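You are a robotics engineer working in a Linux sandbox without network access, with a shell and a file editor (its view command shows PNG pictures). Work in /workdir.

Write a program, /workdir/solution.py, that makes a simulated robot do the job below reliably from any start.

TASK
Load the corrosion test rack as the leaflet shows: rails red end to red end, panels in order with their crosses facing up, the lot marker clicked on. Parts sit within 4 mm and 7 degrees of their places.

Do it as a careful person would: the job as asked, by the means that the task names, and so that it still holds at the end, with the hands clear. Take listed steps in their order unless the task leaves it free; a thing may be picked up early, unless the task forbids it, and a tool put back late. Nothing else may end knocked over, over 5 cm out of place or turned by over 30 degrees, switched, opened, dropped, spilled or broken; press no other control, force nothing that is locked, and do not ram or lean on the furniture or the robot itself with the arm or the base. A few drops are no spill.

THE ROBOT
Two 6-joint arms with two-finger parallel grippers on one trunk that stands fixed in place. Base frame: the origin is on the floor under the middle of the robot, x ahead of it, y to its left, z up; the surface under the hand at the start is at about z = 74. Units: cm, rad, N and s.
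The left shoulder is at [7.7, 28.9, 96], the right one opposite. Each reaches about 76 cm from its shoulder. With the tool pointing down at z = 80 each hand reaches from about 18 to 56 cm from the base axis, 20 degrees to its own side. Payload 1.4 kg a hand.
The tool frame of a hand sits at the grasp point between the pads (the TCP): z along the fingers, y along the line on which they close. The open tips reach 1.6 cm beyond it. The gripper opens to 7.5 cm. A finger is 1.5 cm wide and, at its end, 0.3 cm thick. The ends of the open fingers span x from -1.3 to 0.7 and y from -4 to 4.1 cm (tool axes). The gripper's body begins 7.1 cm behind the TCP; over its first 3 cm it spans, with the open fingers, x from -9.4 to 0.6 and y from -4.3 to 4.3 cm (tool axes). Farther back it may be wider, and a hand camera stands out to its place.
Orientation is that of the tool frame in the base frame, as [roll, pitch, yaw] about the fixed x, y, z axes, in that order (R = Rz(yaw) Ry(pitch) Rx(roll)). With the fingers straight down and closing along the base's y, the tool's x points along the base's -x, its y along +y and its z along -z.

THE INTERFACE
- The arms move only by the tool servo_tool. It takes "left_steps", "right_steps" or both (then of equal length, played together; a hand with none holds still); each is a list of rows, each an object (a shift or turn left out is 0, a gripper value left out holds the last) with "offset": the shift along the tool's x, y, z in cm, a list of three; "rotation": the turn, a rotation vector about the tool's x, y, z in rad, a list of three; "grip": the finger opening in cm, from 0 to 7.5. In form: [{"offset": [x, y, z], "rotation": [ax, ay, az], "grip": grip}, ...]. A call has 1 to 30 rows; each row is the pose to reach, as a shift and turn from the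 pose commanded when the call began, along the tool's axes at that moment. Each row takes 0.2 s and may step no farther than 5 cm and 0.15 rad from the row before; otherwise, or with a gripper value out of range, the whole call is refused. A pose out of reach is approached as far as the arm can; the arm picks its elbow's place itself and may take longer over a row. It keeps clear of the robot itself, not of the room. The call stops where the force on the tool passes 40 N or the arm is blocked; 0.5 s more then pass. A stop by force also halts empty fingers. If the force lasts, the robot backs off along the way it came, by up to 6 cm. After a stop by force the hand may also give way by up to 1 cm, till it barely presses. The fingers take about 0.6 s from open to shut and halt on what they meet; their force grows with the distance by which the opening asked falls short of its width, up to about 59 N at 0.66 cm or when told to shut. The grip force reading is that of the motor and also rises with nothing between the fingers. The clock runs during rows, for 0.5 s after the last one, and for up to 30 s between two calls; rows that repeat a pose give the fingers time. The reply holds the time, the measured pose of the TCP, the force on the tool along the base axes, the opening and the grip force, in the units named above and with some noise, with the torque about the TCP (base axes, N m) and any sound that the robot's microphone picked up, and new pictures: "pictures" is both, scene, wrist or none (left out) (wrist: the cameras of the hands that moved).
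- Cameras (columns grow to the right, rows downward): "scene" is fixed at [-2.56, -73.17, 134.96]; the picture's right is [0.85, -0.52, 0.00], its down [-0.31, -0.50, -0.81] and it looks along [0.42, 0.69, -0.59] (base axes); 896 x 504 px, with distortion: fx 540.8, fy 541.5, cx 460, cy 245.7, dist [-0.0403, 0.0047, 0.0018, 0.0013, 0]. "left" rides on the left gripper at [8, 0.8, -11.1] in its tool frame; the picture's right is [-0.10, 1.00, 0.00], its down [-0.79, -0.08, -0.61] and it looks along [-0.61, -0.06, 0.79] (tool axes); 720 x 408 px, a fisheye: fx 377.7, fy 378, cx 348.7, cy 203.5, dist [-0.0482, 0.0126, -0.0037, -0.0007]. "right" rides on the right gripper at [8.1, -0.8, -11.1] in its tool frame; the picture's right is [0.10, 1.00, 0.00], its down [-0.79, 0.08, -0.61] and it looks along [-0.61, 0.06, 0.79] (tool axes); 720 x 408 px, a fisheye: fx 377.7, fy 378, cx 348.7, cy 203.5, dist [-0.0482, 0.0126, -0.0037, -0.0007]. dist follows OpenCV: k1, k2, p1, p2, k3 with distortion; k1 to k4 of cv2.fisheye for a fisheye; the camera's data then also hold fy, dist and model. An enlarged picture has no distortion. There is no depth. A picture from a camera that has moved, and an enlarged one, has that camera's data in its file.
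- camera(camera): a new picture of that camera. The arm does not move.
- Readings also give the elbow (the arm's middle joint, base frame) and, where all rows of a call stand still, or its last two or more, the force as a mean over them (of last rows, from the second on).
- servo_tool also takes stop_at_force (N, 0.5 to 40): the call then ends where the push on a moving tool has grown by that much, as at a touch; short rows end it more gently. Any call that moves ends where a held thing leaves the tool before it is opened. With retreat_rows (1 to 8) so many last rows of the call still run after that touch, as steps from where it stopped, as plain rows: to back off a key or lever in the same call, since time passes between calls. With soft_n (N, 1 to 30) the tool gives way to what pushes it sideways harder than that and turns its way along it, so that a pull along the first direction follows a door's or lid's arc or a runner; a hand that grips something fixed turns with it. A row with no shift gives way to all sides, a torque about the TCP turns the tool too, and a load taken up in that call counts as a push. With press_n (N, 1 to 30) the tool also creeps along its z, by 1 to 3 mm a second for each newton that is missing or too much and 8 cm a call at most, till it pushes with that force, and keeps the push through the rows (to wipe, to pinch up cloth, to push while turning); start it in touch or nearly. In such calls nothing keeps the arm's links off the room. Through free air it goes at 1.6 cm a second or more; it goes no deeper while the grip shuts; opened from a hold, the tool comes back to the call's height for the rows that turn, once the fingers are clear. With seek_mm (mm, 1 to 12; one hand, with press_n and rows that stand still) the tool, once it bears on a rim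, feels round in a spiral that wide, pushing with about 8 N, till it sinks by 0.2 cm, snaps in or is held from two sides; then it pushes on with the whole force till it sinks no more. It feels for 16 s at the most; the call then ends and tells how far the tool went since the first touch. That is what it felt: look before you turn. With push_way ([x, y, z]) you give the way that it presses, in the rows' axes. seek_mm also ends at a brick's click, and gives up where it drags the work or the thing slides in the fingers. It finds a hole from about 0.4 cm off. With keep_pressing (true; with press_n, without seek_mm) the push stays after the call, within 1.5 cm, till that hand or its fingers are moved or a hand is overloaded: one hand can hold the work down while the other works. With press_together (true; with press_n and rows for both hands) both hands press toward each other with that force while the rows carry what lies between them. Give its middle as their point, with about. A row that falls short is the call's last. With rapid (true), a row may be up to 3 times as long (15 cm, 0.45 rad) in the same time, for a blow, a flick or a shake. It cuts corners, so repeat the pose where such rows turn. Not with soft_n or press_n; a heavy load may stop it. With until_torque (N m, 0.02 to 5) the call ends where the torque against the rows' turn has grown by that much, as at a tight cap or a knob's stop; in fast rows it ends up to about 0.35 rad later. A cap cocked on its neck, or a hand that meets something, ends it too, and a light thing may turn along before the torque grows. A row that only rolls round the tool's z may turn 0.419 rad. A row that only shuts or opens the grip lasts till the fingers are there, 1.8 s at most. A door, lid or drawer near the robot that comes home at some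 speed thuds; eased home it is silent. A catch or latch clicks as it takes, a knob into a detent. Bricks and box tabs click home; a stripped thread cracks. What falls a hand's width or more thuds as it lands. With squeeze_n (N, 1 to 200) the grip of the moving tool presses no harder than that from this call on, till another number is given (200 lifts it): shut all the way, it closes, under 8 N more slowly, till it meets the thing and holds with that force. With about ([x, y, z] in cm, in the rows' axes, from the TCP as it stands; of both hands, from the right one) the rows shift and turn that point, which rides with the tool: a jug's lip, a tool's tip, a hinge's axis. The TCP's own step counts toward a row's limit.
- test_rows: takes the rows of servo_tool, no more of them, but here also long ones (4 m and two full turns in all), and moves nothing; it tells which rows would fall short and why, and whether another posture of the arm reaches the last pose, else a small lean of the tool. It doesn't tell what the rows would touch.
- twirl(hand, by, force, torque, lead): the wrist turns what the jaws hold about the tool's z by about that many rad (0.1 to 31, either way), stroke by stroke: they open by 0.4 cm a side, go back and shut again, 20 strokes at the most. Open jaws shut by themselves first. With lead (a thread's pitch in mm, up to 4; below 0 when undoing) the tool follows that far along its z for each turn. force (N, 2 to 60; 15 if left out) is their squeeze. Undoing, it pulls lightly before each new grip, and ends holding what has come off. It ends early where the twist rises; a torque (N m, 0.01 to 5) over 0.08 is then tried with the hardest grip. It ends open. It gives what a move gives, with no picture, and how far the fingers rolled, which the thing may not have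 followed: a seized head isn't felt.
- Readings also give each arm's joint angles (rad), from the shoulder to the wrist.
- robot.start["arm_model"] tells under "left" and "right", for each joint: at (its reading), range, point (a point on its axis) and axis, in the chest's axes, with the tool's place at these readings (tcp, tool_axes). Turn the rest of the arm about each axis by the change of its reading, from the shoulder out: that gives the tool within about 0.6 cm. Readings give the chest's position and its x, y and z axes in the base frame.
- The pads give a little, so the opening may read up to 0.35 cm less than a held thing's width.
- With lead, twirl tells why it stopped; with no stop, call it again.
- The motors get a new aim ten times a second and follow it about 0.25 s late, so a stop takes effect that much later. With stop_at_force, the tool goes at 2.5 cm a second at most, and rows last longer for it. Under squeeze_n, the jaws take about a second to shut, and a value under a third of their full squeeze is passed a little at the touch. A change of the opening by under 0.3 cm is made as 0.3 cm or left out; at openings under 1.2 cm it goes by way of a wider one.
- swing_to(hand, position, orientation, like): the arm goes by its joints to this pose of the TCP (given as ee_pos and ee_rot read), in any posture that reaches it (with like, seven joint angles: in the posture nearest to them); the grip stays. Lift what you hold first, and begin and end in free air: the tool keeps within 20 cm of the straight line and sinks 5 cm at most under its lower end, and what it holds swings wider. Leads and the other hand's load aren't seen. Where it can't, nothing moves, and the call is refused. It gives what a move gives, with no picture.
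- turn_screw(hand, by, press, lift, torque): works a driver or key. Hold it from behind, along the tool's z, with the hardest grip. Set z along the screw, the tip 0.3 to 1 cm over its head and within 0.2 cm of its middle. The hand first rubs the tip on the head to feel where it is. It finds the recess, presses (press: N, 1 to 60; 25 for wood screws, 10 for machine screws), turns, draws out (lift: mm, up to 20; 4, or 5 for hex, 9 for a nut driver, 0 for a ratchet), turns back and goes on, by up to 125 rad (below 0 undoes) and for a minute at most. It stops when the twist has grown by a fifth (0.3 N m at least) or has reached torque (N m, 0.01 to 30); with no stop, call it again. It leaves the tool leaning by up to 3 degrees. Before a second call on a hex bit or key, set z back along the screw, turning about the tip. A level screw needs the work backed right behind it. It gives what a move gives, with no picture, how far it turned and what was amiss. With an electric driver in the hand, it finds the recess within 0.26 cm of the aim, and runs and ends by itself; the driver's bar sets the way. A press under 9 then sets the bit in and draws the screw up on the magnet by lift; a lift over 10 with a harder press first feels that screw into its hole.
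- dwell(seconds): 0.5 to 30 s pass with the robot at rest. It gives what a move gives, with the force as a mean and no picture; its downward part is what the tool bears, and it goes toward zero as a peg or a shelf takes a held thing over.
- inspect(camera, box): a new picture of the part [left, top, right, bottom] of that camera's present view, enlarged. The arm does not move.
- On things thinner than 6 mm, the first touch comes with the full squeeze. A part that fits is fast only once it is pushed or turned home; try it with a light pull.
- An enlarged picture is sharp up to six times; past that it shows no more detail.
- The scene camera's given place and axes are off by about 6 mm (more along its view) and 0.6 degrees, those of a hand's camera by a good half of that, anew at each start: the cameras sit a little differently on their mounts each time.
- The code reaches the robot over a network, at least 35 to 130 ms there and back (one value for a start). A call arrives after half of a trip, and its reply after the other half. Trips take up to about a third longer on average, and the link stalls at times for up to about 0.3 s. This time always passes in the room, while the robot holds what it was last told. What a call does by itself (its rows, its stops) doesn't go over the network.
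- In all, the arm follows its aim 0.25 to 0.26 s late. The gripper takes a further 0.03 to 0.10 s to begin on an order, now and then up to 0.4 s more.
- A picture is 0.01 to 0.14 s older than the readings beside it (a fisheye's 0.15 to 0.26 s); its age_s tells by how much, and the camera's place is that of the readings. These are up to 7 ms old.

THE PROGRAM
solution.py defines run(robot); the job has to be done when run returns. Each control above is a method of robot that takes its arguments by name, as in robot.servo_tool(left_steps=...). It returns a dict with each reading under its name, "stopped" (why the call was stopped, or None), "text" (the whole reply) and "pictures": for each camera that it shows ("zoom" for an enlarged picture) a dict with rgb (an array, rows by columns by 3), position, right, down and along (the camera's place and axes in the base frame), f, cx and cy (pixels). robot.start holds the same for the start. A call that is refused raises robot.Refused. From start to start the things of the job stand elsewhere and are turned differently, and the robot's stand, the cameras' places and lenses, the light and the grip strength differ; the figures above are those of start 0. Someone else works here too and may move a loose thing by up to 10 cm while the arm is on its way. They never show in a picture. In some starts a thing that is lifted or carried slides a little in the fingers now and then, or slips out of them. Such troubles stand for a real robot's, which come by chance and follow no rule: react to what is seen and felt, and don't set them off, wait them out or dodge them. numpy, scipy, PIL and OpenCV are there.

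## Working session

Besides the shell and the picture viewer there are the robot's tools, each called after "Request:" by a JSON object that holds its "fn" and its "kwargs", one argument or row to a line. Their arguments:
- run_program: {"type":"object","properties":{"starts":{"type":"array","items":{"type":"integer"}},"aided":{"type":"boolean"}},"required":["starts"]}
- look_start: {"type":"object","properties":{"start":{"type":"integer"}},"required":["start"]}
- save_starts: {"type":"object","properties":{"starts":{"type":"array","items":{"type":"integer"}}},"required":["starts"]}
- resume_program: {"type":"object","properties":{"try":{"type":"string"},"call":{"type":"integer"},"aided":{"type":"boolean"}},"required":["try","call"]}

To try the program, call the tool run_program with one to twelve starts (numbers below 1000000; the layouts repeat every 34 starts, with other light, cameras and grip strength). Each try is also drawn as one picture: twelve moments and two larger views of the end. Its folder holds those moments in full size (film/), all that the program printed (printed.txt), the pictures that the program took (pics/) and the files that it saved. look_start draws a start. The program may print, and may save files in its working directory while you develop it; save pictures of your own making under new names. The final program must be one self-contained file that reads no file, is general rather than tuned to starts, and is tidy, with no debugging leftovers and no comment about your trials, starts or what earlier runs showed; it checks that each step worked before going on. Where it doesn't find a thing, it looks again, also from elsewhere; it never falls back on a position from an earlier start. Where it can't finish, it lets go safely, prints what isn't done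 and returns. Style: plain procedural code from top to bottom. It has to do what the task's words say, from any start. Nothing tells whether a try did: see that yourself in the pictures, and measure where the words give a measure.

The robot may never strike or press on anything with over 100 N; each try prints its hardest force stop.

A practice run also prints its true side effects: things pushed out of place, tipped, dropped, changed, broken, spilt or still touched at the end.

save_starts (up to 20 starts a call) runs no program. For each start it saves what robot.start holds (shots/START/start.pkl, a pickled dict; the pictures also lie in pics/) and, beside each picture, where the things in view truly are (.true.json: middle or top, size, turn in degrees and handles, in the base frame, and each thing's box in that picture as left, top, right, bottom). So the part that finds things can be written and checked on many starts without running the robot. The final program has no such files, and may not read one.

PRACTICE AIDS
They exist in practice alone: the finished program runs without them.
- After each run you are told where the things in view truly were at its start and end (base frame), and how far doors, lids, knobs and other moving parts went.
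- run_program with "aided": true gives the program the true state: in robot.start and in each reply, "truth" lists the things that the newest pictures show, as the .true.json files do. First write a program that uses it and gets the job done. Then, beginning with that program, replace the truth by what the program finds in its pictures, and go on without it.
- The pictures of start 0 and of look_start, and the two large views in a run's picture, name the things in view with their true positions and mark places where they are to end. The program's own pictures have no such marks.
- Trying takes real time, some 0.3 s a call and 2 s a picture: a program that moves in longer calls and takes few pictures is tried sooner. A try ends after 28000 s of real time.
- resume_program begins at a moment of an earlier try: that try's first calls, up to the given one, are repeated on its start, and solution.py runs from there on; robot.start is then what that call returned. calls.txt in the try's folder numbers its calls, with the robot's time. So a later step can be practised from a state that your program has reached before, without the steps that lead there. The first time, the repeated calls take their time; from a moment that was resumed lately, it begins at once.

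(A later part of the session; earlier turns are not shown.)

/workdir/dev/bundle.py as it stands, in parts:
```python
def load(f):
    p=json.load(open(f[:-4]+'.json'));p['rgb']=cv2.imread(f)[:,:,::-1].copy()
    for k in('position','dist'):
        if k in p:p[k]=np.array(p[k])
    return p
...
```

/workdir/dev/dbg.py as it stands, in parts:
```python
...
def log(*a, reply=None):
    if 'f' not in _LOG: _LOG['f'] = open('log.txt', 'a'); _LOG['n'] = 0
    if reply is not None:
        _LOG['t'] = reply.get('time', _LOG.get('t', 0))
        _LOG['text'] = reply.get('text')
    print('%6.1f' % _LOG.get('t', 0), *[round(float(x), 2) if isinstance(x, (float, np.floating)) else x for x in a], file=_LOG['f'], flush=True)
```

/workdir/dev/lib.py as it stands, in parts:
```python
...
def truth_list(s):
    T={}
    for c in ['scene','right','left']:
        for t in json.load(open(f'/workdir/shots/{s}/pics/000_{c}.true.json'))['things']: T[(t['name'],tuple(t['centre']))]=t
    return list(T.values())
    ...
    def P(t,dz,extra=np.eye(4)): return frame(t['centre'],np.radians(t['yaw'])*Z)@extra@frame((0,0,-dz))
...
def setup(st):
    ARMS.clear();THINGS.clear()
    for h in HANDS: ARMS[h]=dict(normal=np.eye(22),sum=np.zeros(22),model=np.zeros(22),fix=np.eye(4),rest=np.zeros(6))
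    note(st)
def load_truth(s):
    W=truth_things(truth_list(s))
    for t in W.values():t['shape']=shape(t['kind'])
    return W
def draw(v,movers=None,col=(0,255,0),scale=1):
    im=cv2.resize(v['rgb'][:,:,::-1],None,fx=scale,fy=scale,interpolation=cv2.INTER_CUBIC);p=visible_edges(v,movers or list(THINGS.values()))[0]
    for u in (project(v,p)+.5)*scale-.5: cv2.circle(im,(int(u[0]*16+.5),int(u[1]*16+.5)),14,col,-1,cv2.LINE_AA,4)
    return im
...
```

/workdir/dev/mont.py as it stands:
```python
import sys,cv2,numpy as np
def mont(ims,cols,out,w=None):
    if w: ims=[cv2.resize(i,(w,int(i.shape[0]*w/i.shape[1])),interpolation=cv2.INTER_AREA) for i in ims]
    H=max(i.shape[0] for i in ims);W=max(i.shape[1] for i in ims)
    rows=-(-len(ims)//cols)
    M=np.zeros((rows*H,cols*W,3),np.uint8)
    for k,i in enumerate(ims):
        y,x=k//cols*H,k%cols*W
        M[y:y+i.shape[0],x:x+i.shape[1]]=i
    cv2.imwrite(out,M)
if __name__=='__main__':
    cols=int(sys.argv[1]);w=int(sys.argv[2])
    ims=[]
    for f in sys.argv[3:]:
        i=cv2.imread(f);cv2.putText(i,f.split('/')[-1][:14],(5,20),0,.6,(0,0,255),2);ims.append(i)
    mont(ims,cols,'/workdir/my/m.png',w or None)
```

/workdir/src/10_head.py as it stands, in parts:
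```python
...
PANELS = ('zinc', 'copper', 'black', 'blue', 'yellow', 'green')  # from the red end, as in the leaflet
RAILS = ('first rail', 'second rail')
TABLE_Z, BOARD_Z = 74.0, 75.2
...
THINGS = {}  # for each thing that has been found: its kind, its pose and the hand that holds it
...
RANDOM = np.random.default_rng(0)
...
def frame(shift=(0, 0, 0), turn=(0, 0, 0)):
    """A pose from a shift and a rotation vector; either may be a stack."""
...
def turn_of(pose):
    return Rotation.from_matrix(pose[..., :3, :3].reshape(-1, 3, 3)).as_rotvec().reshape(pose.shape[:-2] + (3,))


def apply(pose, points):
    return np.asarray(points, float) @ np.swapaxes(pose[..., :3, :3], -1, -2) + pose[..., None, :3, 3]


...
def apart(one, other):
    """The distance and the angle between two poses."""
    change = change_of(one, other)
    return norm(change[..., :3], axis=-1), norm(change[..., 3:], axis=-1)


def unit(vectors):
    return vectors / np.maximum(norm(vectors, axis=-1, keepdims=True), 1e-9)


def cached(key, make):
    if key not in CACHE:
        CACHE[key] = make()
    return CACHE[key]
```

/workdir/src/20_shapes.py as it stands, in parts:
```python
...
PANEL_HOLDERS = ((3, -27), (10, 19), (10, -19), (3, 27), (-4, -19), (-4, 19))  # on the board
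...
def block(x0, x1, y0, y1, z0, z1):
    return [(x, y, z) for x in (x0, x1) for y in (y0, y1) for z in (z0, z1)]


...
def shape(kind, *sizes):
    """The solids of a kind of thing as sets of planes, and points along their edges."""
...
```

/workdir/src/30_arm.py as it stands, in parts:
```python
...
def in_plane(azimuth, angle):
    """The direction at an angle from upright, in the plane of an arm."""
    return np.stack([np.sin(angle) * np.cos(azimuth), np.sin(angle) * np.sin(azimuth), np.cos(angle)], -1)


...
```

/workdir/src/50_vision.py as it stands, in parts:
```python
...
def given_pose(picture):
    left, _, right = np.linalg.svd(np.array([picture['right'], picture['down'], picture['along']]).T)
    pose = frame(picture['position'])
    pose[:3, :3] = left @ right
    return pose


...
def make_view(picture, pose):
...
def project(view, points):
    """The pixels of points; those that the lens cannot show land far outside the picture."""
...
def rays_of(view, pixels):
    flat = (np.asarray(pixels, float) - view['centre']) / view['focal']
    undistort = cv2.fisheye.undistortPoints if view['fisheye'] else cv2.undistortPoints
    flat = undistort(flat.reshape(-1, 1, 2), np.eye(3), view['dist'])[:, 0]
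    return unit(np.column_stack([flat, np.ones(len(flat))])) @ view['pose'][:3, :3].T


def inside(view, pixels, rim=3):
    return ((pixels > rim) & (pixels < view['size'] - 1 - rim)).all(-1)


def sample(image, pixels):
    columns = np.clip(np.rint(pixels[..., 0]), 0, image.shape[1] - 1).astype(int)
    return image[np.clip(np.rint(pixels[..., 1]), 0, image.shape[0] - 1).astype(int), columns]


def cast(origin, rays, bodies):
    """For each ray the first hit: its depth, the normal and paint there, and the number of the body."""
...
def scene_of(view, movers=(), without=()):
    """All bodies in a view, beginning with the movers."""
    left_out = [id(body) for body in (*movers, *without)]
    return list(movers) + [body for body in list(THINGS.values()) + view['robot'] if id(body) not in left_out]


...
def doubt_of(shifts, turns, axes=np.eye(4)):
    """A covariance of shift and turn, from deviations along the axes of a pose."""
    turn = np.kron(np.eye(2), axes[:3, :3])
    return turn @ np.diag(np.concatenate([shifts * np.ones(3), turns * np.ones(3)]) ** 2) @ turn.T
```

```bash
cd /workdir; cat > dev/t6.py <<'E'
import pickle,numpy as np,cv2
O=pickle.load(open('my/cols.pkl','rb'));np.set_printoptions(precision=2,suppress=True,linewidth=170)
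wood={(s,c):np.median(x,0) for s,c,l,x in O if l=='wood'}
W=np.array(list(wood.values()));print('wood',np.percentile(W,[0,10,50,90,100],axis=0).round())
def feat(x,w):
    L=np.log((x+12)/(w+12));return np.stack([L[...,0]-L[...,1],L[...,2]-L[...,1],L.max(-1)],-1)
labs=sorted({o[2] for o in O})
im=np.full((len(labs)*26,1500,3),255,np.uint8)
for i,l in enumerate(labs):
    X=[(feat(x,wood[s,c]),x,s,c) for s,c,k,x in O if k==l and (s,c) in wood];A=np.vstack([x[0] for x in X]);M=np.array([np.median(x[0],0) for x in X])
    print(l.ljust(7),len(X),'med5/50/95',*np.percentile(M,[2,50,98],axis=0).T,'| px',*np.percentile(A,[5,95],axis=0).T)
    cv2.putText(im,l,(0,i*26+18),0,.5,(0,0,0),1)
    for f,x,s,c in X:
        j=80+(s*3+['scene','left','right'].index(c))*13;x=x[np.argsort(x.sum(1))];im[i*26:i*26+24,j:j+12]=x[np.linspace(0,len(x)-1,24).astype(int)][:,None,::-1].clip(0,255)
cv2.imwrite('my/m.png',im)
L=np.log(W+12);print('raw wood',np.percentile(L[:,0]-L[:,1],[0,50,100]),np.percentile(L[:,2]-L[:,1],[0,50,100]))
E
rm my/m.png; python3 dev/t6.py
```

```text
wood [[173. 157. 120.]
 [206. 182. 138.]
 [237. 211. 160.]
 [254. 240. 182.]
 [255. 254. 211.]]
black   72 med5/50/95 [-0.06 -0.01  0.11] [0.07 0.12 0.21] [-1.29 -1.08 -0.83] | px [-0.07  0.1 ] [0.05 0.22] [-1.33 -0.42]
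blue    95 med5/50/95 [-0.37 -0.26 -0.08] [0.42 0.63 0.73] [-0.35 -0.17 -0.04] | px [-0.4 -0.1] [0.39 0.74] [-0.47 -0.02]
copper  90 med5/50/95 [0.33 0.5  0.62] [-0.42 -0.32 -0.12] [-0.4  -0.25 -0.14] | px [0.35 0.62] [-0.42 -0.12] [-0.4  -0.13]
dark    101 med5/50/95 [-0.13 -0.09  0.01] [0.21 0.24 0.27] [-1.13 -0.94 -0.53] | px [-0.15  0.  ] [0.18 0.41] [-1.34  0.28]
green   99 med5/50/95 [-0.62 -0.39 -0.16] [-0.35 -0.21 -0.06] [-0.67 -0.47 -0.26] | px [-0.66 -0.17] [-0.37 -0.02] [-0.75 -0.26]
grey    101 med5/50/95 [-0.15 -0.12 -0.01] [0.22 0.26 0.29] [-0.44 -0.17  0.02] | px [-0.15 -0.01] [0.13 0.29] [-0.87  0.11]
orange  68 med5/50/95 [0.21 0.35 0.45] [-0.49 -0.31 -0.16] [-0.36 -0.01  0.1 ] | px [0.09 0.53] [-0.63 -0.02] [-0.47  0.11]
paper   101 med5/50/95 [-0.25 -0.09 -0.  ] [0.17 0.21 0.58] [-0.02  0.22  0.34] | px [-0.37  0.02] [0.03 0.65] [-0.75  0.35]
red     96 med5/50/95 [0.56 0.78 0.96] [0.11 0.25 0.27] [-0.32 -0.    0.1 ] | px [0.52 1.1 ] [0.06 0.28] [-0.65  0.1 ]
redR    92 med5/50/95 [0.56 0.76 0.97] [0.09 0.17 0.24] [-0.39 -0.19  0.03] | px [0.5  1.01] [0.07 0.25] [-0.56  0.06]
table   100 med5/50/95 [-0.39 -0.33 -0.22] [0.51 0.63 0.69] [0.11 0.24 0.34] | px [-0.42 -0.19] [0.48 0.71] [0.01 0.36]
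white   101 med5/50/95 [-0.09 -0.04  0.05] [0.06 0.13 0.18] [-0.42 -0.27  0.01] | px [-0.1   0.04] [0.05 0.21] [-0.64  0.24]
whiteR  101 med5/50/95 [-0.1  -0.05  0.03] [0.1  0.14 0.24] [-0.42 -0.17  0.3 ] | px [-0.11  0.03] [0.08 0.25] [-0.61  0.42]
wood    101 med5/50/95 [-0.01 -0.    0.  ] [-0.01  0.01  0.02] [0.   0.01 0.02] | px [-0.06  0.05] [-0.05  0.09] [-0.26  0.16]
yellow  89 med5/50/95 [-0.03  0.11  0.2 ] [-1.03 -0.6   0.23] [-1.06 -0.18 -0.03] | px [0.03 0.19] [-1.02 -0.26] [-0.44 -0.05]
zinc    86 med5/50/95 [-0.12 -0.06  0.05] [0.08 0.14 0.38] [-0.29 -0.12 -0.03] | px [-0.11  0.03] [0.07 0.32] [-0.38  0.02]
raw wood [0.   0.11 0.17] [-0.35 -0.25 -0.18]
```

View /workdir/my/m.png

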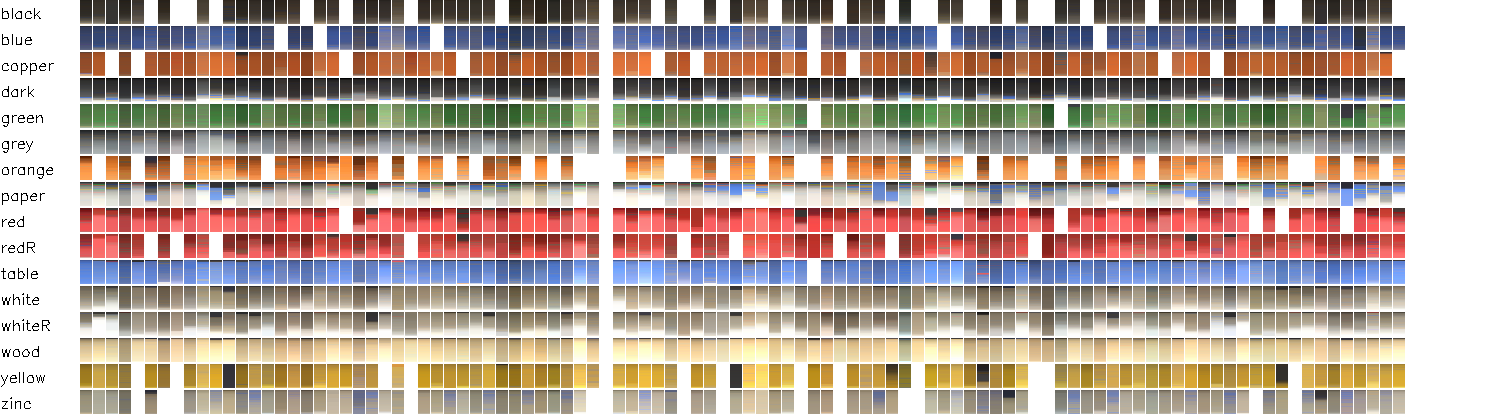

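```bash
cd /workdir; ls runs/00[3-6]*/z_* | tr '\n' ' ' | sed 's#runs/##g' | cut -c1-2500
```

```text
003_start26/z_base.png 003_start26/z_bgrey.png 003_start26/z_bred.png 003_start26/z_l1.png 003_start26/z_l3.png 003_start26/z_l5.png 003_start26/z_l7.png 003_start26/z_mk.png 003_start26/z_pan.png 003_start26/z_rail.png 003_start26/z_rail2.png 005_start29/z_bgin_0.png 005_start29/z_brin_0.png 005_start29/z_f0_0.png 005_start29/z_f1_0.png 005_start29/z_f2_0.png 005_start29/z_f3_0.png 005_start29/z_f4_0.png 005_start29/z_g0_0.png 005_start29/z_g1_0.png 005_start29/z_g2_0.png 005_start29/z_g3_0.png 005_start29/z_g4_0.png 005_start29/z_mk2_0.png 005_start29/z_pan_0.png 005_start29/z_s0_0.png 005_start29/z_s1_0.png 005_start29/z_s2_0.png 005_start29/z_s3_0.png 005_start29/z_s4_0.png 005_start29/z_side_0.png 005_start29/z_side_1.png 005_start29/z_side_2.png 005_start29/z_side_3.png 
```

```bash
cd /workdir; cat > dev/t7.py <<'E'
exec(open('/workdir/dev/lib.py').read())
ims=[cv2.resize(cv2.imread(f),(480,480)) for f in('runs/003_start26/z_mk.png','runs/005_start29/z_mk2_0.png')]
small=[]
for s in range(34):
    for c in('right','scene'):
        st=pickle.load(open(f'shots/{s}/start.pkl','rb'))
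        for t in json.load(open(f'shots/{s}/pics/000_{c}.true.json'))['things']:
            if 'marker' in t['name'] and 'box' in t and t['box'][2]-t['box'][0]>17:
                b=t['box'];x,y=(b[0]+b[2])//2,(b[1]+b[3])//2;im=st['pictures'][c]['rgb'][max(0,y-20):y+20,max(0,x-20):x+20,::-1]
                if im.shape[:2]==(40,40):small.append(cv2.resize(im,(120,120),interpolation=cv2.INTER_CUBIC))
small=small[:16];small+=[small[0]*0]*(16-len(small))
ims.append(np.vstack([np.hstack(small[i:i+4]) for i in range(0,16,4)]));mont(ims,3,'my/m.png')
E
rm my/m.png; python3 dev/t7.py
```

```text
(no output)
```

View /workdir/my/m.png

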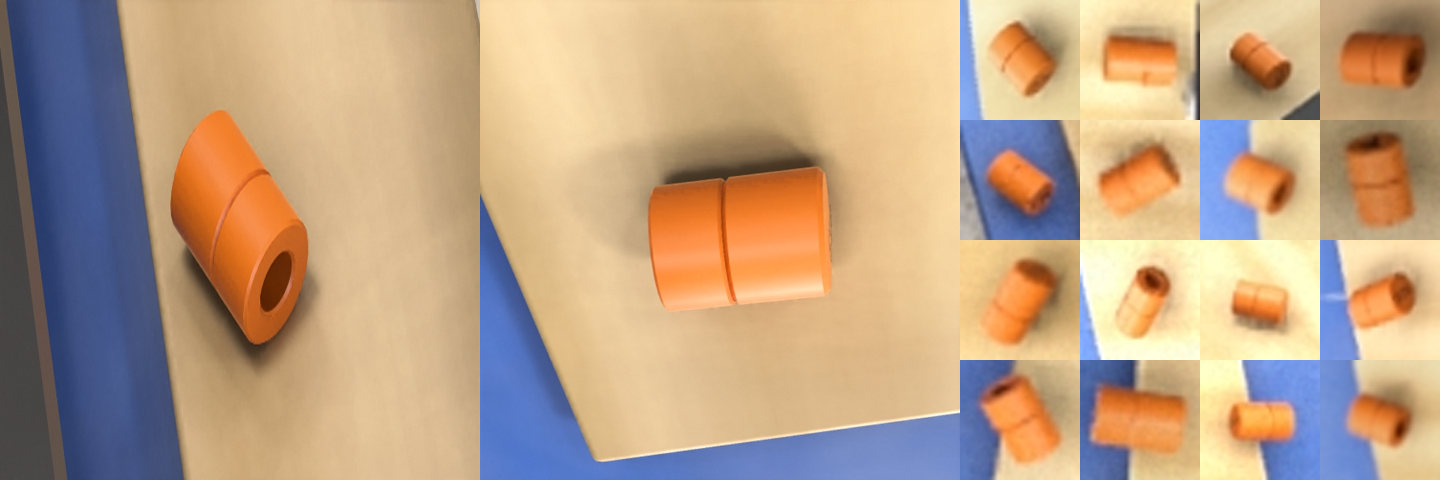

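```bash
cd /workdir; cat > src/60_find.py <<'E'


# ---------------------------------------------------------------- finding things

# Colours as the mean and spread of log(R/G), log(B/G) and the log of the brightest channel.
COLOURS = (('wood', 0.12, -0.25, 5.5, 0.04, 0.05, 0.17), ('wood', 0.02, -0.2, 5.58, 0.025, 0.05, 0.02),
           ('pale', 0.06, -0.1, 5.2, 0.045, 0.06, 0.25), ('pale', 0.0, 0.0, 5.3, 0.035, 0.045, 0.3),
           ('dark', 0.04, -0.05, 4.3, 0.06, 0.1, 0.28), ('red', 0.85, -0.02, 5.35, 0.25, 0.1, 0.3),
           ('orange', 0.53, -0.56, 5.3, 0.13, 0.17, 0.25), ('yellow', 0.2, -0.85, 5.3, 0.07, 0.25, 0.2),
           ('green', -0.28, -0.46, 5.0, 0.14, 0.12, 0.3), ('blue', -0.18, 0.36, 5.3, 0.1, 0.14, 0.35))
PAINTS = {'wood': ['wood'], 'white': ['pale'], 'grey': ['pale', 'dark'], 'red': ['red'], 'orange': ['orange'],
          'zinc': ['pale'], 'copper': ['orange'], 'black': ['dark'], 'blue': ['blue'], 'yellow': ['yellow'],
          'green': ['green'], 'paper': ['pale'], 'table': ['blue']}
# For each kind: the middle of its telling colour, and the ways it can rest (a turn and the height of its origin).
KEY_POINTS = {'base': (-11, 0, 2.9), 'rail': (-8.6, 0, 2.2), 'panel': (0, 0, 3.75), 'marker': (0, 0, 0)}
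RESTS = {'base': [(0 * X, 0)],
         'rail': [(0 * X, 0), (np.pi / 2 * X, 0.4), (-np.pi / 2 * X, 0.4), (np.pi * X, 3)],
         'panel': [(np.pi / 2 * Y, 0.15), (-np.pi / 2 * Y, 0.15)],
         'marker': [(np.pi / 2 * Y, 0.9), (0 * X, 1.3)]}


def kind_of(name):
    return 'rail' if name in RAILS else 'panel' if name in PANELS else name


def new_thing(name, pose):
    return dict(name=name, kind=kind_of(name), shape=shape(kind_of(name)), pose=pose, hand=None, seated=False, votes=0.0)


def colour_numbers(rgb):
    red, green, blue = np.moveaxis(np.log(rgb.astype(np.float32) + 12), -1, 0)
    values = (red - green, blue - green, np.maximum(np.maximum(red, green), blue))
    costs = [sum(((value - row[1 + k]) / row[4 + k]) ** 2 + 2 * float(np.log(row[4 + k])) for k, value in enumerate(values))
             for row in COLOURS]
    return np.argmin(costs, 0)


def painted(view, paint):
    """Which pixels have the colour of a paint."""
    if 'colours' not in view:
        view['colours'] = colour_numbers(view['smooth'])
    return np.isin([row[0] for row in COLOURS], PAINTS.get(paint, []))[view['colours']]


def spots_of(thing):
    """Points on a thing's surface, with their normals and paints."""
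    def make():
        found, corners = [], thing['shape']['points']
        for origin in 100 * unit(np.array(block(-1, 1, -1.1, 1.1, -1.2, 1.2) + list(np.eye(3)) + list(-np.eye(3)))):
            rays = unit(RANDOM.uniform(corners.min(0), corners.max(0), (24, 3)) - origin)
            depth, normal, paint, owner = cast(origin, rays, [dict(shape=thing['shape'], pose=np.eye(4))])
            found.append([part[owner == 0] for part in (origin + rays * depth[:, None], normal, paint)])
        return [np.concatenate(parts) for parts in zip(*found)]
    points, normals, paints = cached(('spots', thing['kind']), make)
    return points, normals, np.where(paints == 'coat', thing['name'], paints)


def showing(view, thing, points, normals):
    """The pixels of points on a thing, and which of them can be seen."""
    points, origin = apply(thing['pose'], points), view['pose'][:3, 3]
    pixels, rays = project(view, points), unit(points - origin)
    facing = (normals @ thing['pose'][:3, :3].T * rays).sum(1) < -0.2
    return pixels, facing & inside(view, pixels) & (cast(origin, rays, scene_of(view, [thing]))[0] > norm(points - origin, axis=1) - 0.1)


def paint_share(views, thing):
    """The share of the thing's visible surface that has its colour, and how many points of it show."""
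    points, normals, paints = spots_of(thing)
    right = []
    for view in views:
        pixels, seen = showing(view, thing, points, normals)
        right += [sample(painted(view, paint), pixels[seen & (paints == paint)]) for paint in set(paints)]
    right = np.concatenate(right)
    return right.sum() / max(len(right), 1), len(right)


def ground(points):
    """The height of the board or the table under points."""
    local = apply(inv(THINGS['board']['pose']), points)
    return np.where((np.abs(local[..., 0]) < 16) & (np.abs(local[..., 1]) < 35), BOARD_Z, TABLE_Z)


def on_plane(view, pixels, height):
    rays, origin = rays_of(view, pixels), view['pose'][:3, 3]
    return origin + rays * ((height - origin[2]) / np.minimum(rays[:, 2], -1e-3))[:, None]


def pixel_grid(view, step):
    return np.stack(np.meshgrid(*(np.arange(step // 2, size, step) for size in view['size'])), -1)


def unexplained(view, paints):
    """For each paint: its pixels near the board that no known thing accounts for. Also the pixels that known things cover."""
    grid, bodies = pixel_grid(view, 3), scene_of(view)
    _, _, paint, owner = cast(view['pose'][:3, 3], rays_of(view, grid.reshape(-1, 2)), bodies)
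    paint = np.where(paint == 'coat', np.array([body.get('name', '') for body in bodies])[owner], paint)
    local = apply(inv(THINGS['board']['pose']), on_plane(view, grid.reshape(-1, 2), BOARD_Z))
    covered = (owner >= 0) & (paint != 'wood')

    def spread(mask, width):
        mask = cv2.resize(mask.reshape(grid.shape[:2]).astype(np.uint8), view['size'].tolist(), interpolation=cv2.INTER_NEAREST)
        return cv2.dilate(mask, np.ones((width, width))) > 0

    maps = {}
    for own in paints:
        alike = [other for other in PAINTS if set(PAINTS[other]) & set(PAINTS[own])] + ['dark', 'paper']
        known = np.isin(np.where(owner < 0, 'table', paint), alike) | (np.abs(local[:, :2]) > (32, 52)).any(1)
        maps[own] = painted(view, own) & ~spread(known, 3)
    return maps, spread(covered, 1)


def guesses(view, thing):
    """Resting poses of a thing that would account for colours that nothing else does."""
    points, normals, paints = spots_of(thing)
    key_paint, key = 'red' if 'red' in paints else paints[0], np.array(KEY_POINTS[thing['kind']], float)
    maps, covered = unexplained(view, set(paints))
    blobs = cv2.morphologyEx(maps[key_paint].astype(np.uint8), cv2.MORPH_OPEN, np.ones((2, 2)))
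    _, _, stats, middles = cv2.connectedComponentsWithStats(blobs)
    weights, found = np.where(paints == key_paint, 3.0, 1.0), []
    offsets = np.array([(0, 0, 0)] + [(r * np.cos(a), r * np.sin(a), 0) for r in (0.4, 1.0) for a in np.arange(6) * np.pi / 3 + r])
    for blob in np.argsort(-stats[1:, 4])[:5] + 1:
        for turn, height in RESTS[thing['kind']] if stats[blob, 4] > 8 else []:
            poses = frame(turn=np.radians(np.arange(0, 360, 3))[:, None] * Z) @ frame(height * Z, turn)
            keys = apply(poses, [key])[:, 0]
            for floor in (BOARD_Z, TABLE_Z):
                spot = on_plane(view, middles[[blob]], floor + keys[0, 2])[0]
                tries = (frame(spot - keys + offsets[:, None]) @ poses).reshape(-1, 4, 4)
                tries = tries[ground(apply(tries, [thing['shape']['points'].mean(0)]))[:, 0] == floor]
                if len(tries):
                    places = apply(tries, points)
                    pixels = project(view, places)
                    facing = weights * (((normals @ np.swapaxes(tries[:, :3, :3], 1, 2)) * (places - view['pose'][:3, 3])).sum(-1) < 0)
                    credit = np.where(inside(view, pixels), 0.35 * sample(covered, pixels), 0.3)
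                    for paint in maps:
                        credit = np.maximum(credit, (paints == paint) * inside(view, pixels) * sample(maps[paint], pixels))
                    scores = (facing * credit).sum(1) / facing.sum(1)
                    found.append((scores.max(), tries[scores.argmax()]))
    return [entry for entry in found if entry[0] > 0.42]


def adjust(views, thing, shift, turn, tilt=0.002):
    """Fits a resting thing to views, within a doubt; returns how well its edges and colours match."""
    group = [thing] + [other for other in THINGS.values() if other['seated'] and thing['kind'] == 'base']
    middle = apply(thing['pose'], [thing['shape']['points'].mean(0)])[0]
    doubt = doubt_of(np.array([shift, shift, max(0.03, 3 * tilt)]), np.array([tilt, tilt, turn]))
    motion, found, counts, _ = fit(views, group, middle, doubt)
    for member in group:
        member['pose'] = motion @ member['pose']
    return found[0] * min(1, counts[0] / 25)


def sharpest_first(views, thing):
    """The views that show a thing, beginning with the one that shows most of it."""
    points, normals, _ = spots_of(thing)
    worth = [showing(view, thing, points, normals)[1].sum() ** 2 * min(view['focal'][0] / norm((view['pose'] - thing['pose'])[:3, 3]), 25)
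             for view in views]
    return [views[k] for k in np.argsort(worth)[::-1] if worth[k] > 0]


def spot(name, views):
    """Searches views for a thing that lies loose, and enters it if it is there."""
    THINGS.pop(name, None)
    tried, best = [], (0, None)
    for _, pose in sorted((entry for view in views for entry in guesses(view, new_thing(name, None))), key=lambda entry: -entry[0]):
        if len(tried) < 5 and not any(apart(pose, other)[0] < 0.7 and apart(pose, other)[1] < 0.08 for other in tried):
            tried.append(pose)
            thing = new_thing(name, pose)
            useful = sharpest_first(views, thing)[:3]
            turn = {'marker': 0.3, 'panel': 0.12}.get(thing['kind'], 0.04)
            adjust(useful, thing, 0.4, turn)
            edges = adjust(useful, thing, 0.15, turn / 2)
            if 0.25 < edges < 0.7:
                tilted = dict(thing)
                adjust(useful, tilted, 0.4, turn, 0.15)
                tilted_edges = adjust(useful, tilted, 0.2, turn / 2, 0.06)
                if tilted_edges > edges + 0.12:
                    thing, edges = tilted, tilted_edges
            colours = paint_share(useful, thing)[0] if useful else 0
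            log('   guess', name, _, thing['pose'][:3, 3], thing['pose'][:3, 2], 'edges', edges, 'colours', colours)  #DBG
            if edges > 0.5 and colours > 0.55 and edges + colours / 2 > best[0]:
                best = (edges + colours / 2, thing)
    if best[1]:
        THINGS[name] = best[1]
    return bool(best[1])


def spot_in_holders(views):
    """Enters the panels that stand in the holders of the board."""
    missing = [name for name in PANELS if name not in THINGS]
    poses = [THINGS['board']['pose'] @ frame((x, y, 0)) for x, y in PANEL_HOLDERS]
    poses = [pose for pose in poses if all(apart(pose, thing['pose'])[0] > 2 for thing in THINGS.values())]
    if missing and poses:
        shares = np.array([[paint_share(views, new_thing(name, pose)) for pose in poses] for name in missing])
        shares = shares[..., 0] * np.minimum(shares[..., 1] / 30, 1)
        for row, column in zip(*linear_sum_assignment(-shares)):
            thing = new_thing(missing[row], poses[column])
            useful = sharpest_first(views, thing)[:3]
            if shares[row, column] > 0.5 and adjust(useful, dict(thing), 0.15, 0.02, 0.02) > 0.45:
                THINGS[missing[row]] = thing
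            log('   holder', missing[row], shares[row, column], missing[row] in THINGS)  #DBG


def line_contrast(view, thing, points, across, normals):
    """How clearly a thin line runs through points on a thing; None if the view cannot tell."""
    pixels, seen = showing(view, thing, points, normals)
    sideways = project(view, apply(thing['pose'], points + across)) - pixels
    along = unit(project(view, apply(thing['pose'], points + 0.1 * np.cross(across, normals))) - pixels)
    seen &= np.abs(along[:, 0] * sideways[:, 1] - along[:, 1] * sideways[:, 0]) > 1.8
    if seen.sum() < 6:
        return None
    spots = pixels[seen, None] + np.linspace(-1.6, 1.6, 17)[:, None] * sideways[seen, None]
    light = np.log(cv2.remap(view['smooth'], spots.astype(np.float32), None, cv2.INTER_LINEAR).sum(-1) + 30)
    ridge = np.median(light[:, 5:-5] - (light[:, :-10] + light[:, 10:]) / 2, 0)
    return max(-ridge.min(), ridge.max() if thing['kind'] == 'panel' else 0)


def read_marks(views, thing):
    """Turns the model of a panel or of the marker round where its cross or groove says so."""
    if thing['kind'] == 'marker':
        normals = in_plane(np.arange(32) * np.pi / 16, np.full(32, np.pi / 2))
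        lines, turns = (0.89 * normals - 0.2 * Z, np.tile(0.16 * Z, (32, 1)), normals), [np.eye(4), frame(turn=np.pi * X)]
    elif thing['kind'] == 'panel':
        arms = np.array([(0, y * t, 1.875 * t) for y in (-1.2, 1.2) for t in np.linspace(-0.9, 0.9, 10)])
        lines = (arms + (0.15, 0, 4.78), 0.3 * unit(np.cross(arms, X)), np.tile(X, (20, 1)))
        turns = [np.eye(4), frame(turn=np.pi * Z), frame(7.5 * Z, np.pi * X), frame(7.5 * Z, np.pi * Y)]
    else:
        return
    votes = thing['votes'] + np.zeros(len(turns))
    hidden = [body for body in THINGS.values() if body is thing]
    for view in views:
        THINGS.pop(thing['name'], None)
        contrasts = [line_contrast(view, dict(thing, pose=thing['pose'] @ turn), *lines) for turn in turns]
        THINGS.update({body['name']: body for body in hidden})
        log('   marks', thing['name'], [c and round(float(c), 3) for c in contrasts])  #DBG
        votes += [0 if contrast is None else np.clip((contrast - 0.04) / 0.03, -1, 2) for contrast in contrasts]
    upright = [0.5 * (thing['kind'] == 'panel') * (thing['pose'] @ turn)[2, 2] for turn in turns]
    best = int(np.argmax(votes + upright))
    thing['pose'], thing['votes'] = thing['pose'] @ turns[best], votes[np.arange(len(turns)) ^ best]
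    thing['sure'] = -np.diff(np.sort(votes + upright)[::-1])[0] > 0.8
    if thing['hand']:
        thing['hold'] = thing['hold'] @ turns[best]


def align_camera(view, doubt):
    """Corrects a view's pose by the things that stand still; returns how well they match."""
    still = [thing for thing in THINGS.values() if not thing['hand'] and thing['kind'] != 'leaflet']
    for shrink in (1, 9):
        motion, found, counts, _ = fit([view], still, view['pose'][:3, 3], doubt / shrink)
        view['pose'] = inv(motion) @ view['pose']
    return found @ counts / max(counts.sum(), 200)


def spot_board(views):
    """Finds the board by its wood colour, then by its edges and holders."""
    face = np.array([(x, y, 0) for x in np.linspace(-14.5, 14.5, 7) for y in np.linspace(-33.5, 33.5, 13)])
    rim = [(x, y, 0) for x in np.linspace(-17.5, 17.5, 9) for y in (-37, 37)]
    rim = np.array(rim + [(x, y, 0) for x in (-18, 18) for y in np.linspace(-35, 35, 15)])
    maps = [cv2.GaussianBlur(painted(view, 'wood') - 0.8 * painted(view, 'table'), (0, 0), 3) for view in views]
    tries = RANDOM.uniform((20, -45, -np.pi / 2), (70, 45, np.pi / 2), (6000, 3))
    for noise in (3, 1.5, 0.7, 0.3, 0.15):
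        poses, scores = frame(tries * (1, 1, 0) + BOARD_Z * Z, tries * Z), 0
        for view, wood in zip(views, maps):
            for points, sign in ((face, 1), (rim, -1)):
                pixels = project(view, apply(poses, points))
                scores = scores + sign * (sample(wood, pixels) * inside(view, pixels)).sum(1) * (1 if view['fisheye'] else 2)
        best = tries[np.argsort(-scores)[:20]]
        tries = np.repeat(best, 40, 0) + RANDOM.normal(size=(800, 3)) * (noise, noise, noise / 30)
    results = []
    for half_turn in (0, np.pi):
        THINGS['board'] = new_thing('board', frame((*best[0, :2], BOARD_Z), (best[0, 2] + half_turn) * Z))
        adjust(views[:1], THINGS['board'], 1.0, 0.03)
        matches = [align_camera(dict(view), doubt_of(0.8, 0.04 if view['fisheye'] else 0.012)) for view in views]
        results.append((np.mean(sorted(matches)[-2:]), THINGS.pop('board')))
    match, board = max(results, key=lambda result: result[0])
    log('board', [round(float(result[0]), 2) for result in results], board['pose'][:3, 3], turn_of(board['pose']))  #DBG
    if match > 0.5:
        THINGS['board'] = new_thing('board', frame((*board['pose'][:2, 3], BOARD_Z), turn_of(board['pose']) * Z))
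    return match > 0.5


def spot_leaflet(views):
    """Finds where the leaflet stands, so that the arms keep clear of it."""
    face = np.array([(0.551 * z, y, z) for z in np.linspace(0.7, 25.8, 8) for y in np.linspace(-20.3, 20.3, 12)])
    rim = np.array([(0.551 * z, y, z) for z in np.linspace(0, 20, 8) for y in (-22, 22)] + [(-1, y, 0) for y in np.linspace(-20, 20, 20)])
    maps = [cv2.GaussianBlur(painted(view, 'paper') - 1.0 * (painted(view, 'table') | painted(view, 'wood')), (0, 0), 2) for view in views]
    tries = RANDOM.uniform((16, -20, -0.35), (32, 20, 0.35), (3000, 3))
    for noise in (1.5, 0.7, 0.3, 0.15):
        poses, scores = THINGS['board']['pose'] @ frame(tries * (1, 1, 0) + (TABLE_Z - BOARD_Z) * Z, tries * Z), 0
        for view, paper in zip(views, maps):
            for points, sign in ((face, 1), (rim, -1)):
                pixels = project(view, apply(poses, points))
                scores = scores + sign * (sample(paper, pixels) * inside(view, pixels)).sum(1)
        best = np.argsort(-scores)[:20]
        tries = np.repeat(tries[best], 30, 0) + RANDOM.normal(size=(600, 3)) * (noise, noise, noise / 20)
    THINGS['leaflet'] = new_thing('leaflet', poses[best[0]])
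    match = [adjust(views, THINGS['leaflet'], shift, shift / 25) for shift in (1.0, 0.4)][-1]
    log('leaflet', match, (inv(THINGS['board']['pose']) @ THINGS['leaflet']['pose'])[:3, 3], turn_of(THINGS['leaflet']['pose']))  #DBG
    return match > 0.45
E
cat > dev/t8.py <<'E'
exec(open('/workdir/dev/lib.py').read())
O=pickle.load(open('my/cols.pkl','rb'));names=np.array([r[0] for r in COLOURS])
for l in sorted({o[2] for o in O}):
    L=[names[colour_numbers(x)] for s,c,k,x in O if k==l];A=np.concatenate(L);u,n=np.unique(A,return_counts=True);ok=PAINTS.get(l.rstrip('R'),['dark'])
    print(l.ljust(7),{str(a):round(float(b/len(A)),2) for a,b in zip(u,n) if b>.02*len(A)},np.percentile([np.isin(x,ok).mean() for x in L],[0,5,20]))
E
python3 dev/t8.py
cat > dev/t9.py <<'E'
exec(open('/workdir/dev/lib.py').read())
LOGS=[]
def log(*a,**k): LOGS.append(' '.join(str(round(float(x),2)) if isinstance(x,(float,np.floating)) else str(x) for x in a))
for s in map(int,sys.argv[2:]):
    t0=time.time();LOGS.clear();st=pickle.load(open(f'shots/{s}/start.pkl','rb'));setup(st);W=load_truth(s)
    V=[make_view(st['pictures'][c],given_pose(st['pictures'][c])) for c in('scene','left','right')]
    if not spot_board(V):print(s,'NO BOARD',LOGS);continue
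    out=[LOGS[0].split(']')[0][6:]];S=W['board']['pose']@inv(THINGS['board']['pose']);out.append('b%.1f'%apart(W['board']['pose'],THINGS['board']['pose'])[0])
    V=[v for v in V if align_camera(v,doubt_of(.8,.04 if v['fisheye'] else .012))>.5];out.append('v%d'%len(V))
    spot_leaflet(V);out.append('leaf'+LOGS[-1].split()[1]+('/%.1f'%apart(S@THINGS['leaflet']['pose'],W['leaflet']['pose'])[0] if any('leaflet' in t['name'] for t in truth_list(s)) else ''))
    spot_in_holders(V)
    for n in('base',)+RAILS+('marker',):spot(n,V)
    for n in('base',)+RAILS+PANELS+('marker',):
        if n not in THINGS:out.append('MISSING-'+n);continue
        t=THINGS[n];read_marks(V,t);P=S@t['pose'];c=lambda p:apply(p,[t['shape']['points'].mean(0)])[0]
        Q=min((W[m]['pose'] for m in(RAILS if n in RAILS else [n])),key=lambda q:norm(c(q)-c(P)))
        d=norm(c(P)-c(Q));a=np.degrees(apart(P,Q)[1] if n!='marker' else np.arccos(P[:3,2]@Q[:3,2]))
        if d>.3 or a>(3 if n!='marker' else 8) or not t.get('sure',True):out.append('%s:%.1f/%.0f%s'%(n,d,a,'' if t.get('sure',True) else '?'))
    print(s,*out,'%.0fs'%(time.time()-t0),flush=True)
    if sys.argv[1]=='v':print(*LOGS,sep='\n');mont([draw(v) for v in V],2,'my/m.png')
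E
export OMP_NUM_THREADS=1 OPENBLAS_NUM_THREADS=1; python3 dev/t9.py q $(seq 0 16) > my/a.txt 2>&1 & python3 dev/t9.py q $(seq 17 33) > my/b.txt 2>&1; wait; cat my/a.txt my/b.txt
```

```text
black   {'dark': 0.86, 'pale': 0.14} [0.59 0.71 0.78]
blue    {'blue': 0.93, 'dark': 0.04, 'pale': 0.03} [0.32 0.57 0.89]
copper  {'orange': 0.98} [0.57 0.88 0.97]
dark    {'blue': 0.04, 'dark': 0.73, 'pale': 0.21} [0.28 0.58 0.67]
green   {'green': 0.98} [0.43 0.92 0.98]
grey    {'dark': 0.22, 'pale': 0.77} [0.28 0.97 1.  ]
orange  {'orange': 0.85, 'wood': 0.06, 'yellow': 0.07} [0.31 0.55 0.77]
paper   {'blue': 0.12, 'dark': 0.07, 'green': 0.03, 'pale': 0.71, 'wood': 0.03} [0.   0.35 0.58]
red     {'red': 0.98} [0.66 0.89 1.  ]
redR    {'red': 0.98} [0.71 0.89 0.98]
table   {'blue': 0.98} [0.84 0.93 0.96]
white   {'dark': 0.05, 'pale': 0.9, 'wood': 0.05} [0.44 0.65 0.85]
whiteR  {'dark': 0.04, 'pale': 0.94} [0.58 0.77 0.91]
wood    {'pale': 0.04, 'wood': 0.94} [0.08 0.79 0.92]
yellow  {'dark': 0.02, 'yellow': 0.97} [0.   0.48 0.98]
zinc    {'blue': 0.03, 'pale': 0.9, 'wood': 0.05} [0.23 0.51 0.76]
0 [0.72, 0.43 b1.0 v3 leaf0.74/0.8 marker:0.1/179? 19s
1 [0.66, 0.34 b0.5 v2 leaf0.63 MISSING-second rail copper:0.0/0? black:0.0/180? blue:0.0/180? green:0.0/180? marker:1.1/99? 16s
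2 [0.66, 0.4 b0.6 v3 leaf0.64/0.7 black:0.0/180? marker:0.1/52? 19s
3 [0.67, 0.38 b0.8 v3 leaf0.7 MISSING-first rail MISSING-second rail black:0.0/180 yellow:0.0/0? marker:0.1/137? 17s
4 [0.67, 0.41 b2.1 v3 leaf0.72/0.7 marker:0.0/78? 15s
5 [0.66, 0.43 b1.2 v3 leaf0.55/0.6 black:0.0/180? marker:0.1/43? 19s
6 [0.67, 0.43 b1.3 v3 leaf0.71 MISSING-first rail MISSING-second rail marker:0.0/1? 21s
7 [0.66, 0.41 b1.1 v3 leaf0.64/0.5 yellow:0.0/0? marker:0.7/132? 22s
8 [0.66, 0.32 b1.7 v3 leaf0.73 first rail:1.0/0 copper:0.0/0? blue:0.1/180? green:0.0/180? marker:0.0/14? 17s
9 [0.69, 0.41 b0.1 v3 leaf0.8/0.7 marker:0.1/46? 19s
10 [0.68, 0.39 b1.7 v3 leaf0.72 MISSING-second rail black:0.0/180? marker:0.0/98? 18s
11 [0.63, 0.42 b1.5 v3 leaf0.77/1.2 MISSING-second rail MISSING-copper black:0.0/180? marker:0.1/27? 20s
12 [0.66, 0.43 b0.8 v2 leaf0.76/0.7 marker:0.0/72? 16s
13 [0.66, 0.33 b2.6 v2 leaf0.77/0.5 MISSING-second rail copper:0.0/0? black:0.0/180 MISSING-marker 12s
14 [0.66, 0.24 b1.1 v3 leaf0.76 second rail:1.5/90 black:0.0/180? MISSING-marker 20s
15 [0.73, 0.39 b0.8 v3 leaf0.53 MISSING-second rail copper:0.0/0? black:0.0/180? marker:0.1/43? 14s
16 [0.67, 0.42 b1.7 v3 leaf0.61 first rail:8.7/90 second rail:8.9/90 copper:0.0/0? black:0.0/180? green:0.0/180? marker:0.0/122? 21s
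17 [0.73, 0.37 b1.1 v3 leaf0.57 MISSING-zinc MISSING-black green:0.0/180? marker:0.1/6? 18s
18 [0.65, 0.44 b2.1 v2 leaf0.69/0.5 blue:0.0/179? green:0.0/179? marker:0.2/126? 16s
19 [0.68, 0.43 b0.6 v3 leaf0.71 copper:0.0/0? marker:0.1/131? 21s
20 [0.66, 0.46 b0.8 v3 leaf0.69 black:0.0/180? yellow:0.0/0? green:0.0/180? marker:0.1/104? 22s
21 [0.66, 0.44 b0.4 v3 leaf0.8 first rail:0.6/180 MISSING-second rail black:0.0/180? marker:0.1/67? 22s
22 [0.71, 0.42 b1.6 v3 leaf0.71/0.7 black:0.0/180? MISSING-marker 19s
23 [0.65, 0.43 b0.5 v3 leaf0.76 MISSING-second rail black:0.0/180? marker:0.0/1? 17s
24 [0.65, 0.4 b1.0 v2 leaf0.74 MISSING-first rail MISSING-second rail yellow:0.0/0? green:0.0/180? marker:0.1/126? 12s
25 [0.66, 0.43 b0.2 v3 leaf0.65 black:0.0/180? marker:0.0/126? 19s
26 [0.68, 0.34 b0.3 v3 leaf0.73 marker:0.1/132? 22s
27 [0.66, 0.33 b1.1 v3 leaf0.71/0.6 MISSING-second rail black:0.0/180? marker:0.1/178? 18s
28 [0.73, 0.38 b0.3 v3 leaf0.59 yellow:0.0/1? marker:0.1/66? 19s
29 [0.64, 0.3 b1.8 v3 leaf0.65/0.5 second rail:1.2/161 black:0.0/180? marker:0.1/19? 20s
30 [0.65, 0.39 b1.1 v3 leaf0.74 MISSING-second rail black:0.0/180? yellow:0.0/0? marker:0.0/149? 16s
31 [0.65, 0.37 b1.6 v2 leaf0.68 zinc:0.0/180? black:0.0/180? yellow:0.0/0? MISSING-marker 12s
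32 [0.66, 0.35 b0.9 v3 leaf0.67 green:0.0/180? marker:0.1/132? 18s
33 [0.67, 0.43 b0.9 v3 leaf0.69 first rail:0.1/3 marker:0.0/84? 20s
```

```bash
cd /workdir; rm my/m.png; python3 dev/t9.py v 16 | grep -v "holder\|marks"; python3 dev/t9.py v 6 | grep -v holder
```

```text
16 [0.66, 0.44 b1.8 v3 leaf0.67 copper:0.0/0? black:0.0/180? blue:0.0/180? green:0.0/180? marker:0.0/122? 22s
board [0.66, 0.44] [ 45.76 -12.39  75.19] [ 0.   -0.   -0.05]
leaflet 0.67 [23.83  0.53 -1.18] [-0.   -0.    0.19]
   guess base 0.92 [ 47.4  -16.02  75.21] [ 0. -0.  1.] edges 0.66 colours 0.94
   guess base 0.86 [ 47.4  -16.02  75.21] [ 0. -0.  1.] edges 0.66 colours 0.94
   guess base 0.68 [ 51.23 -15.94  75.21] [-0. -0.  1.] edges 0.38 colours 0.74
   guess base 0.58 [ 46.13 -11.71  75.21] [ 0. -0.  1.] edges 0.26 colours 0.63
   guess base 0.57 [60.11 -6.35 73.99] [-0.  0.  1.] edges 0.28 colours 0.53
   guess first rail 0.69 [ 58.86 -19.08  74.28] [ 1.   -0.07 -0.02] edges 0.97 colours 0.5
   guess first rail 0.69 [ 57.96 -17.33  75.6 ] [ 1.   -0.07  0.  ] edges 0.5 colours 0.62
   guess first rail 0.65 [ 61.29 -17.74  75.59] [-1.   -0.02  0.  ] edges 0.41 colours 0.62
   guess first rail 0.62 [ 57.44 -12.96  75.2 ] [ 0. -0.  1.] edges 0.62 colours 0.91
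   guess first rail 0.61 [ 42.16 -11.39  75.2 ] [-0.  0.  1.] edges 0.27 colours 0.37
   guess second rail 0.61 [ 42.22 -11.33  75.2 ] [-0.  0.  1.] edges 0.28 colours 0.37
   guess second rail 0.57 [ 38.09 -15.62  75.6 ] [0.97 0.23 0.  ] edges 0.32 colours 0.29
   guess second rail 0.57 [ 38.21 -12.11  75.21] [0. 0. 1.] edges 0.71 colours 0.97
   guess second rail 0.56 [ 41.87 -13.18  78.19] [ 0. -0. -1.] edges 0.28 colours 0.34
   guess second rail 0.55 [ 40.05 -15.53  75.6 ] [-1.    0.05  0.  ] edges 0.51 colours 0.55
   guess marker 0.94 [ 33.85 -46.07  76.5 ] [-0. -0.  1.] edges 0.38 colours 0.66
   guess marker 0.87 [ 33.38 -46.25  76.1 ] [-0.83 -0.56 -0.  ] edges 0.71 colours 0.83
   guess marker 0.81 [ 33.9  -46.31  74.9 ] [0.85 0.53 0.  ] edges 0.51 colours 0.77
   guess marker 0.79 [ 33.38 -46.24  76.1 ] [0.84 0.55 0.  ] edges 0.71 colours 0.82
   guess marker 0.73 [ 32.78 -46.66  75.3 ] [-0.  0.  1.] edges 0.52 colours 0.6
6 [0.67, 0.38 b1.3 v3 leaf0.72 MISSING-first rail second rail:1.7/83 marker:0.0/179? 21s
board [0.67, 0.38] [ 45.79 -12.64  75.21] [ 0.   -0.   -0.02]
leaflet 0.72 [21.47  0.9  -1.15] [ 0.   0.  -0.1]
   guess base 0.96 [ 47.78 -12.71  75.19] [ 0. -0.  1.] edges 0.69 colours 0.97
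   guess base 0.56 [ 50.52 -12.25  75.2 ] [-0.  0.  1.] edges 0.25 colours 0.56
   guess base 0.53 [ 44.01 -13.78  75.21] [-0. -0.  1.] edges 0.25 colours 0.5
   guess base 0.47 [ 50.36 -12.46  75.21] [ 0. -0.  1.] edges 0.26 colours 0.59
   guess base 0.45 [54.16 34.34 73.99] [-0.  0.  1.] edges 0.23 colours 0.25
   guess first rail 0.9 [ 24.41 -12.55  77.  ] [ 0.  0. -1.] edges 0.44 colours 0.58
   guess first rail 0.88 [ 20.4  -13.8   74.39] [0.99 0.14 0.  ] edges 0.35 colours 0.83
   guess first rail 0.88 [ 24.54 -11.23  74.  ] [-0. -0.  1.] edges 0.44 colours 0.44
   guess first rail 0.82 [ 24.73 -12.89  74.4 ] [-0.99 -0.14 -0.  ] edges 0.35 colours 0.83
   guess first rail 0.72 [ 59.26 -12.71  76.47] [-1.    0.02 -0.07] edges 0.43 colours 0.78
   guess second rail 0.9 [ 24.31 -12.55  77.  ] [-0.  0. -1.] edges 0.41 colours 0.63
   guess second rail 0.88 [ 20.34 -13.29  74.4 ] [0.99 0.15 0.  ] edges 0.35 colours 0.84
   guess second rail 0.88 [ 24.51 -11.53  74.  ] [ 0. -0.  1.] edges 0.44 colours 0.46
   guess second rail 0.82 [ 24.73 -12.88  74.4 ] [-0.99 -0.14 -0.  ] edges 0.35 colours 0.83
   guess second rail 0.72 [ 59.29 -13.34  75.08] [-0.98  0.14  0.12] edges 0.5 colours 0.7
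   guess marker 0.85 [ 26.97 -21.85  75.3 ] [0. 0. 1.] edges 0.36 colours 0.69
   guess marker 0.8 [ 27.07 -22.14  74.9 ] [-0.49  0.87  0.  ] edges 0.75 colours 0.71
   guess marker 0.71 [ 27.06 -22.27  74.84] [ 0.23 -0.05  0.97] edges 0.5 colours 0.63
   guess marker 0.7 [ 26.32 -22.13  74.9 ] [-0.48 -0.88  0.  ] edges 0.42 colours 0.44
   guess marker 0.55 [46.09 -1.2  76.1 ] [ 1.   -0.06  0.  ] edges 0.62 colours 0.0
   marks zinc [None, 0.123, None, 0.014]
   marks zinc [None, None, None, None]
   marks zinc [None, None, None, 0.012]
   marks copper [None, None, None, None]
   marks copper [None, 0.001, None, 0.003]
   marks copper [None, None, None, None]
   marks black [None, 0.621, None, 0.031]
   marks black [None, None, None, None]
   marks black [None, None, None, None]
   marks blue [None, None, None, None]
   marks blue [None, 0.264, None, 0.006]
   marks blue [None, 0.257, None, 0.004]
   marks yellow [None, 0.012, None, 0.01]
   marks yellow [None, None, None, None]
   marks yellow [None, 0.002, None, 0.01]
   marks green [None, None, None, None]
   marks green [None, 0.31, None, 0.008]
   marks green [None, 0.381, None, 0.041]
   marks marker [None, None]
   marks marker [None, None]
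   marks marker [None, None]
```

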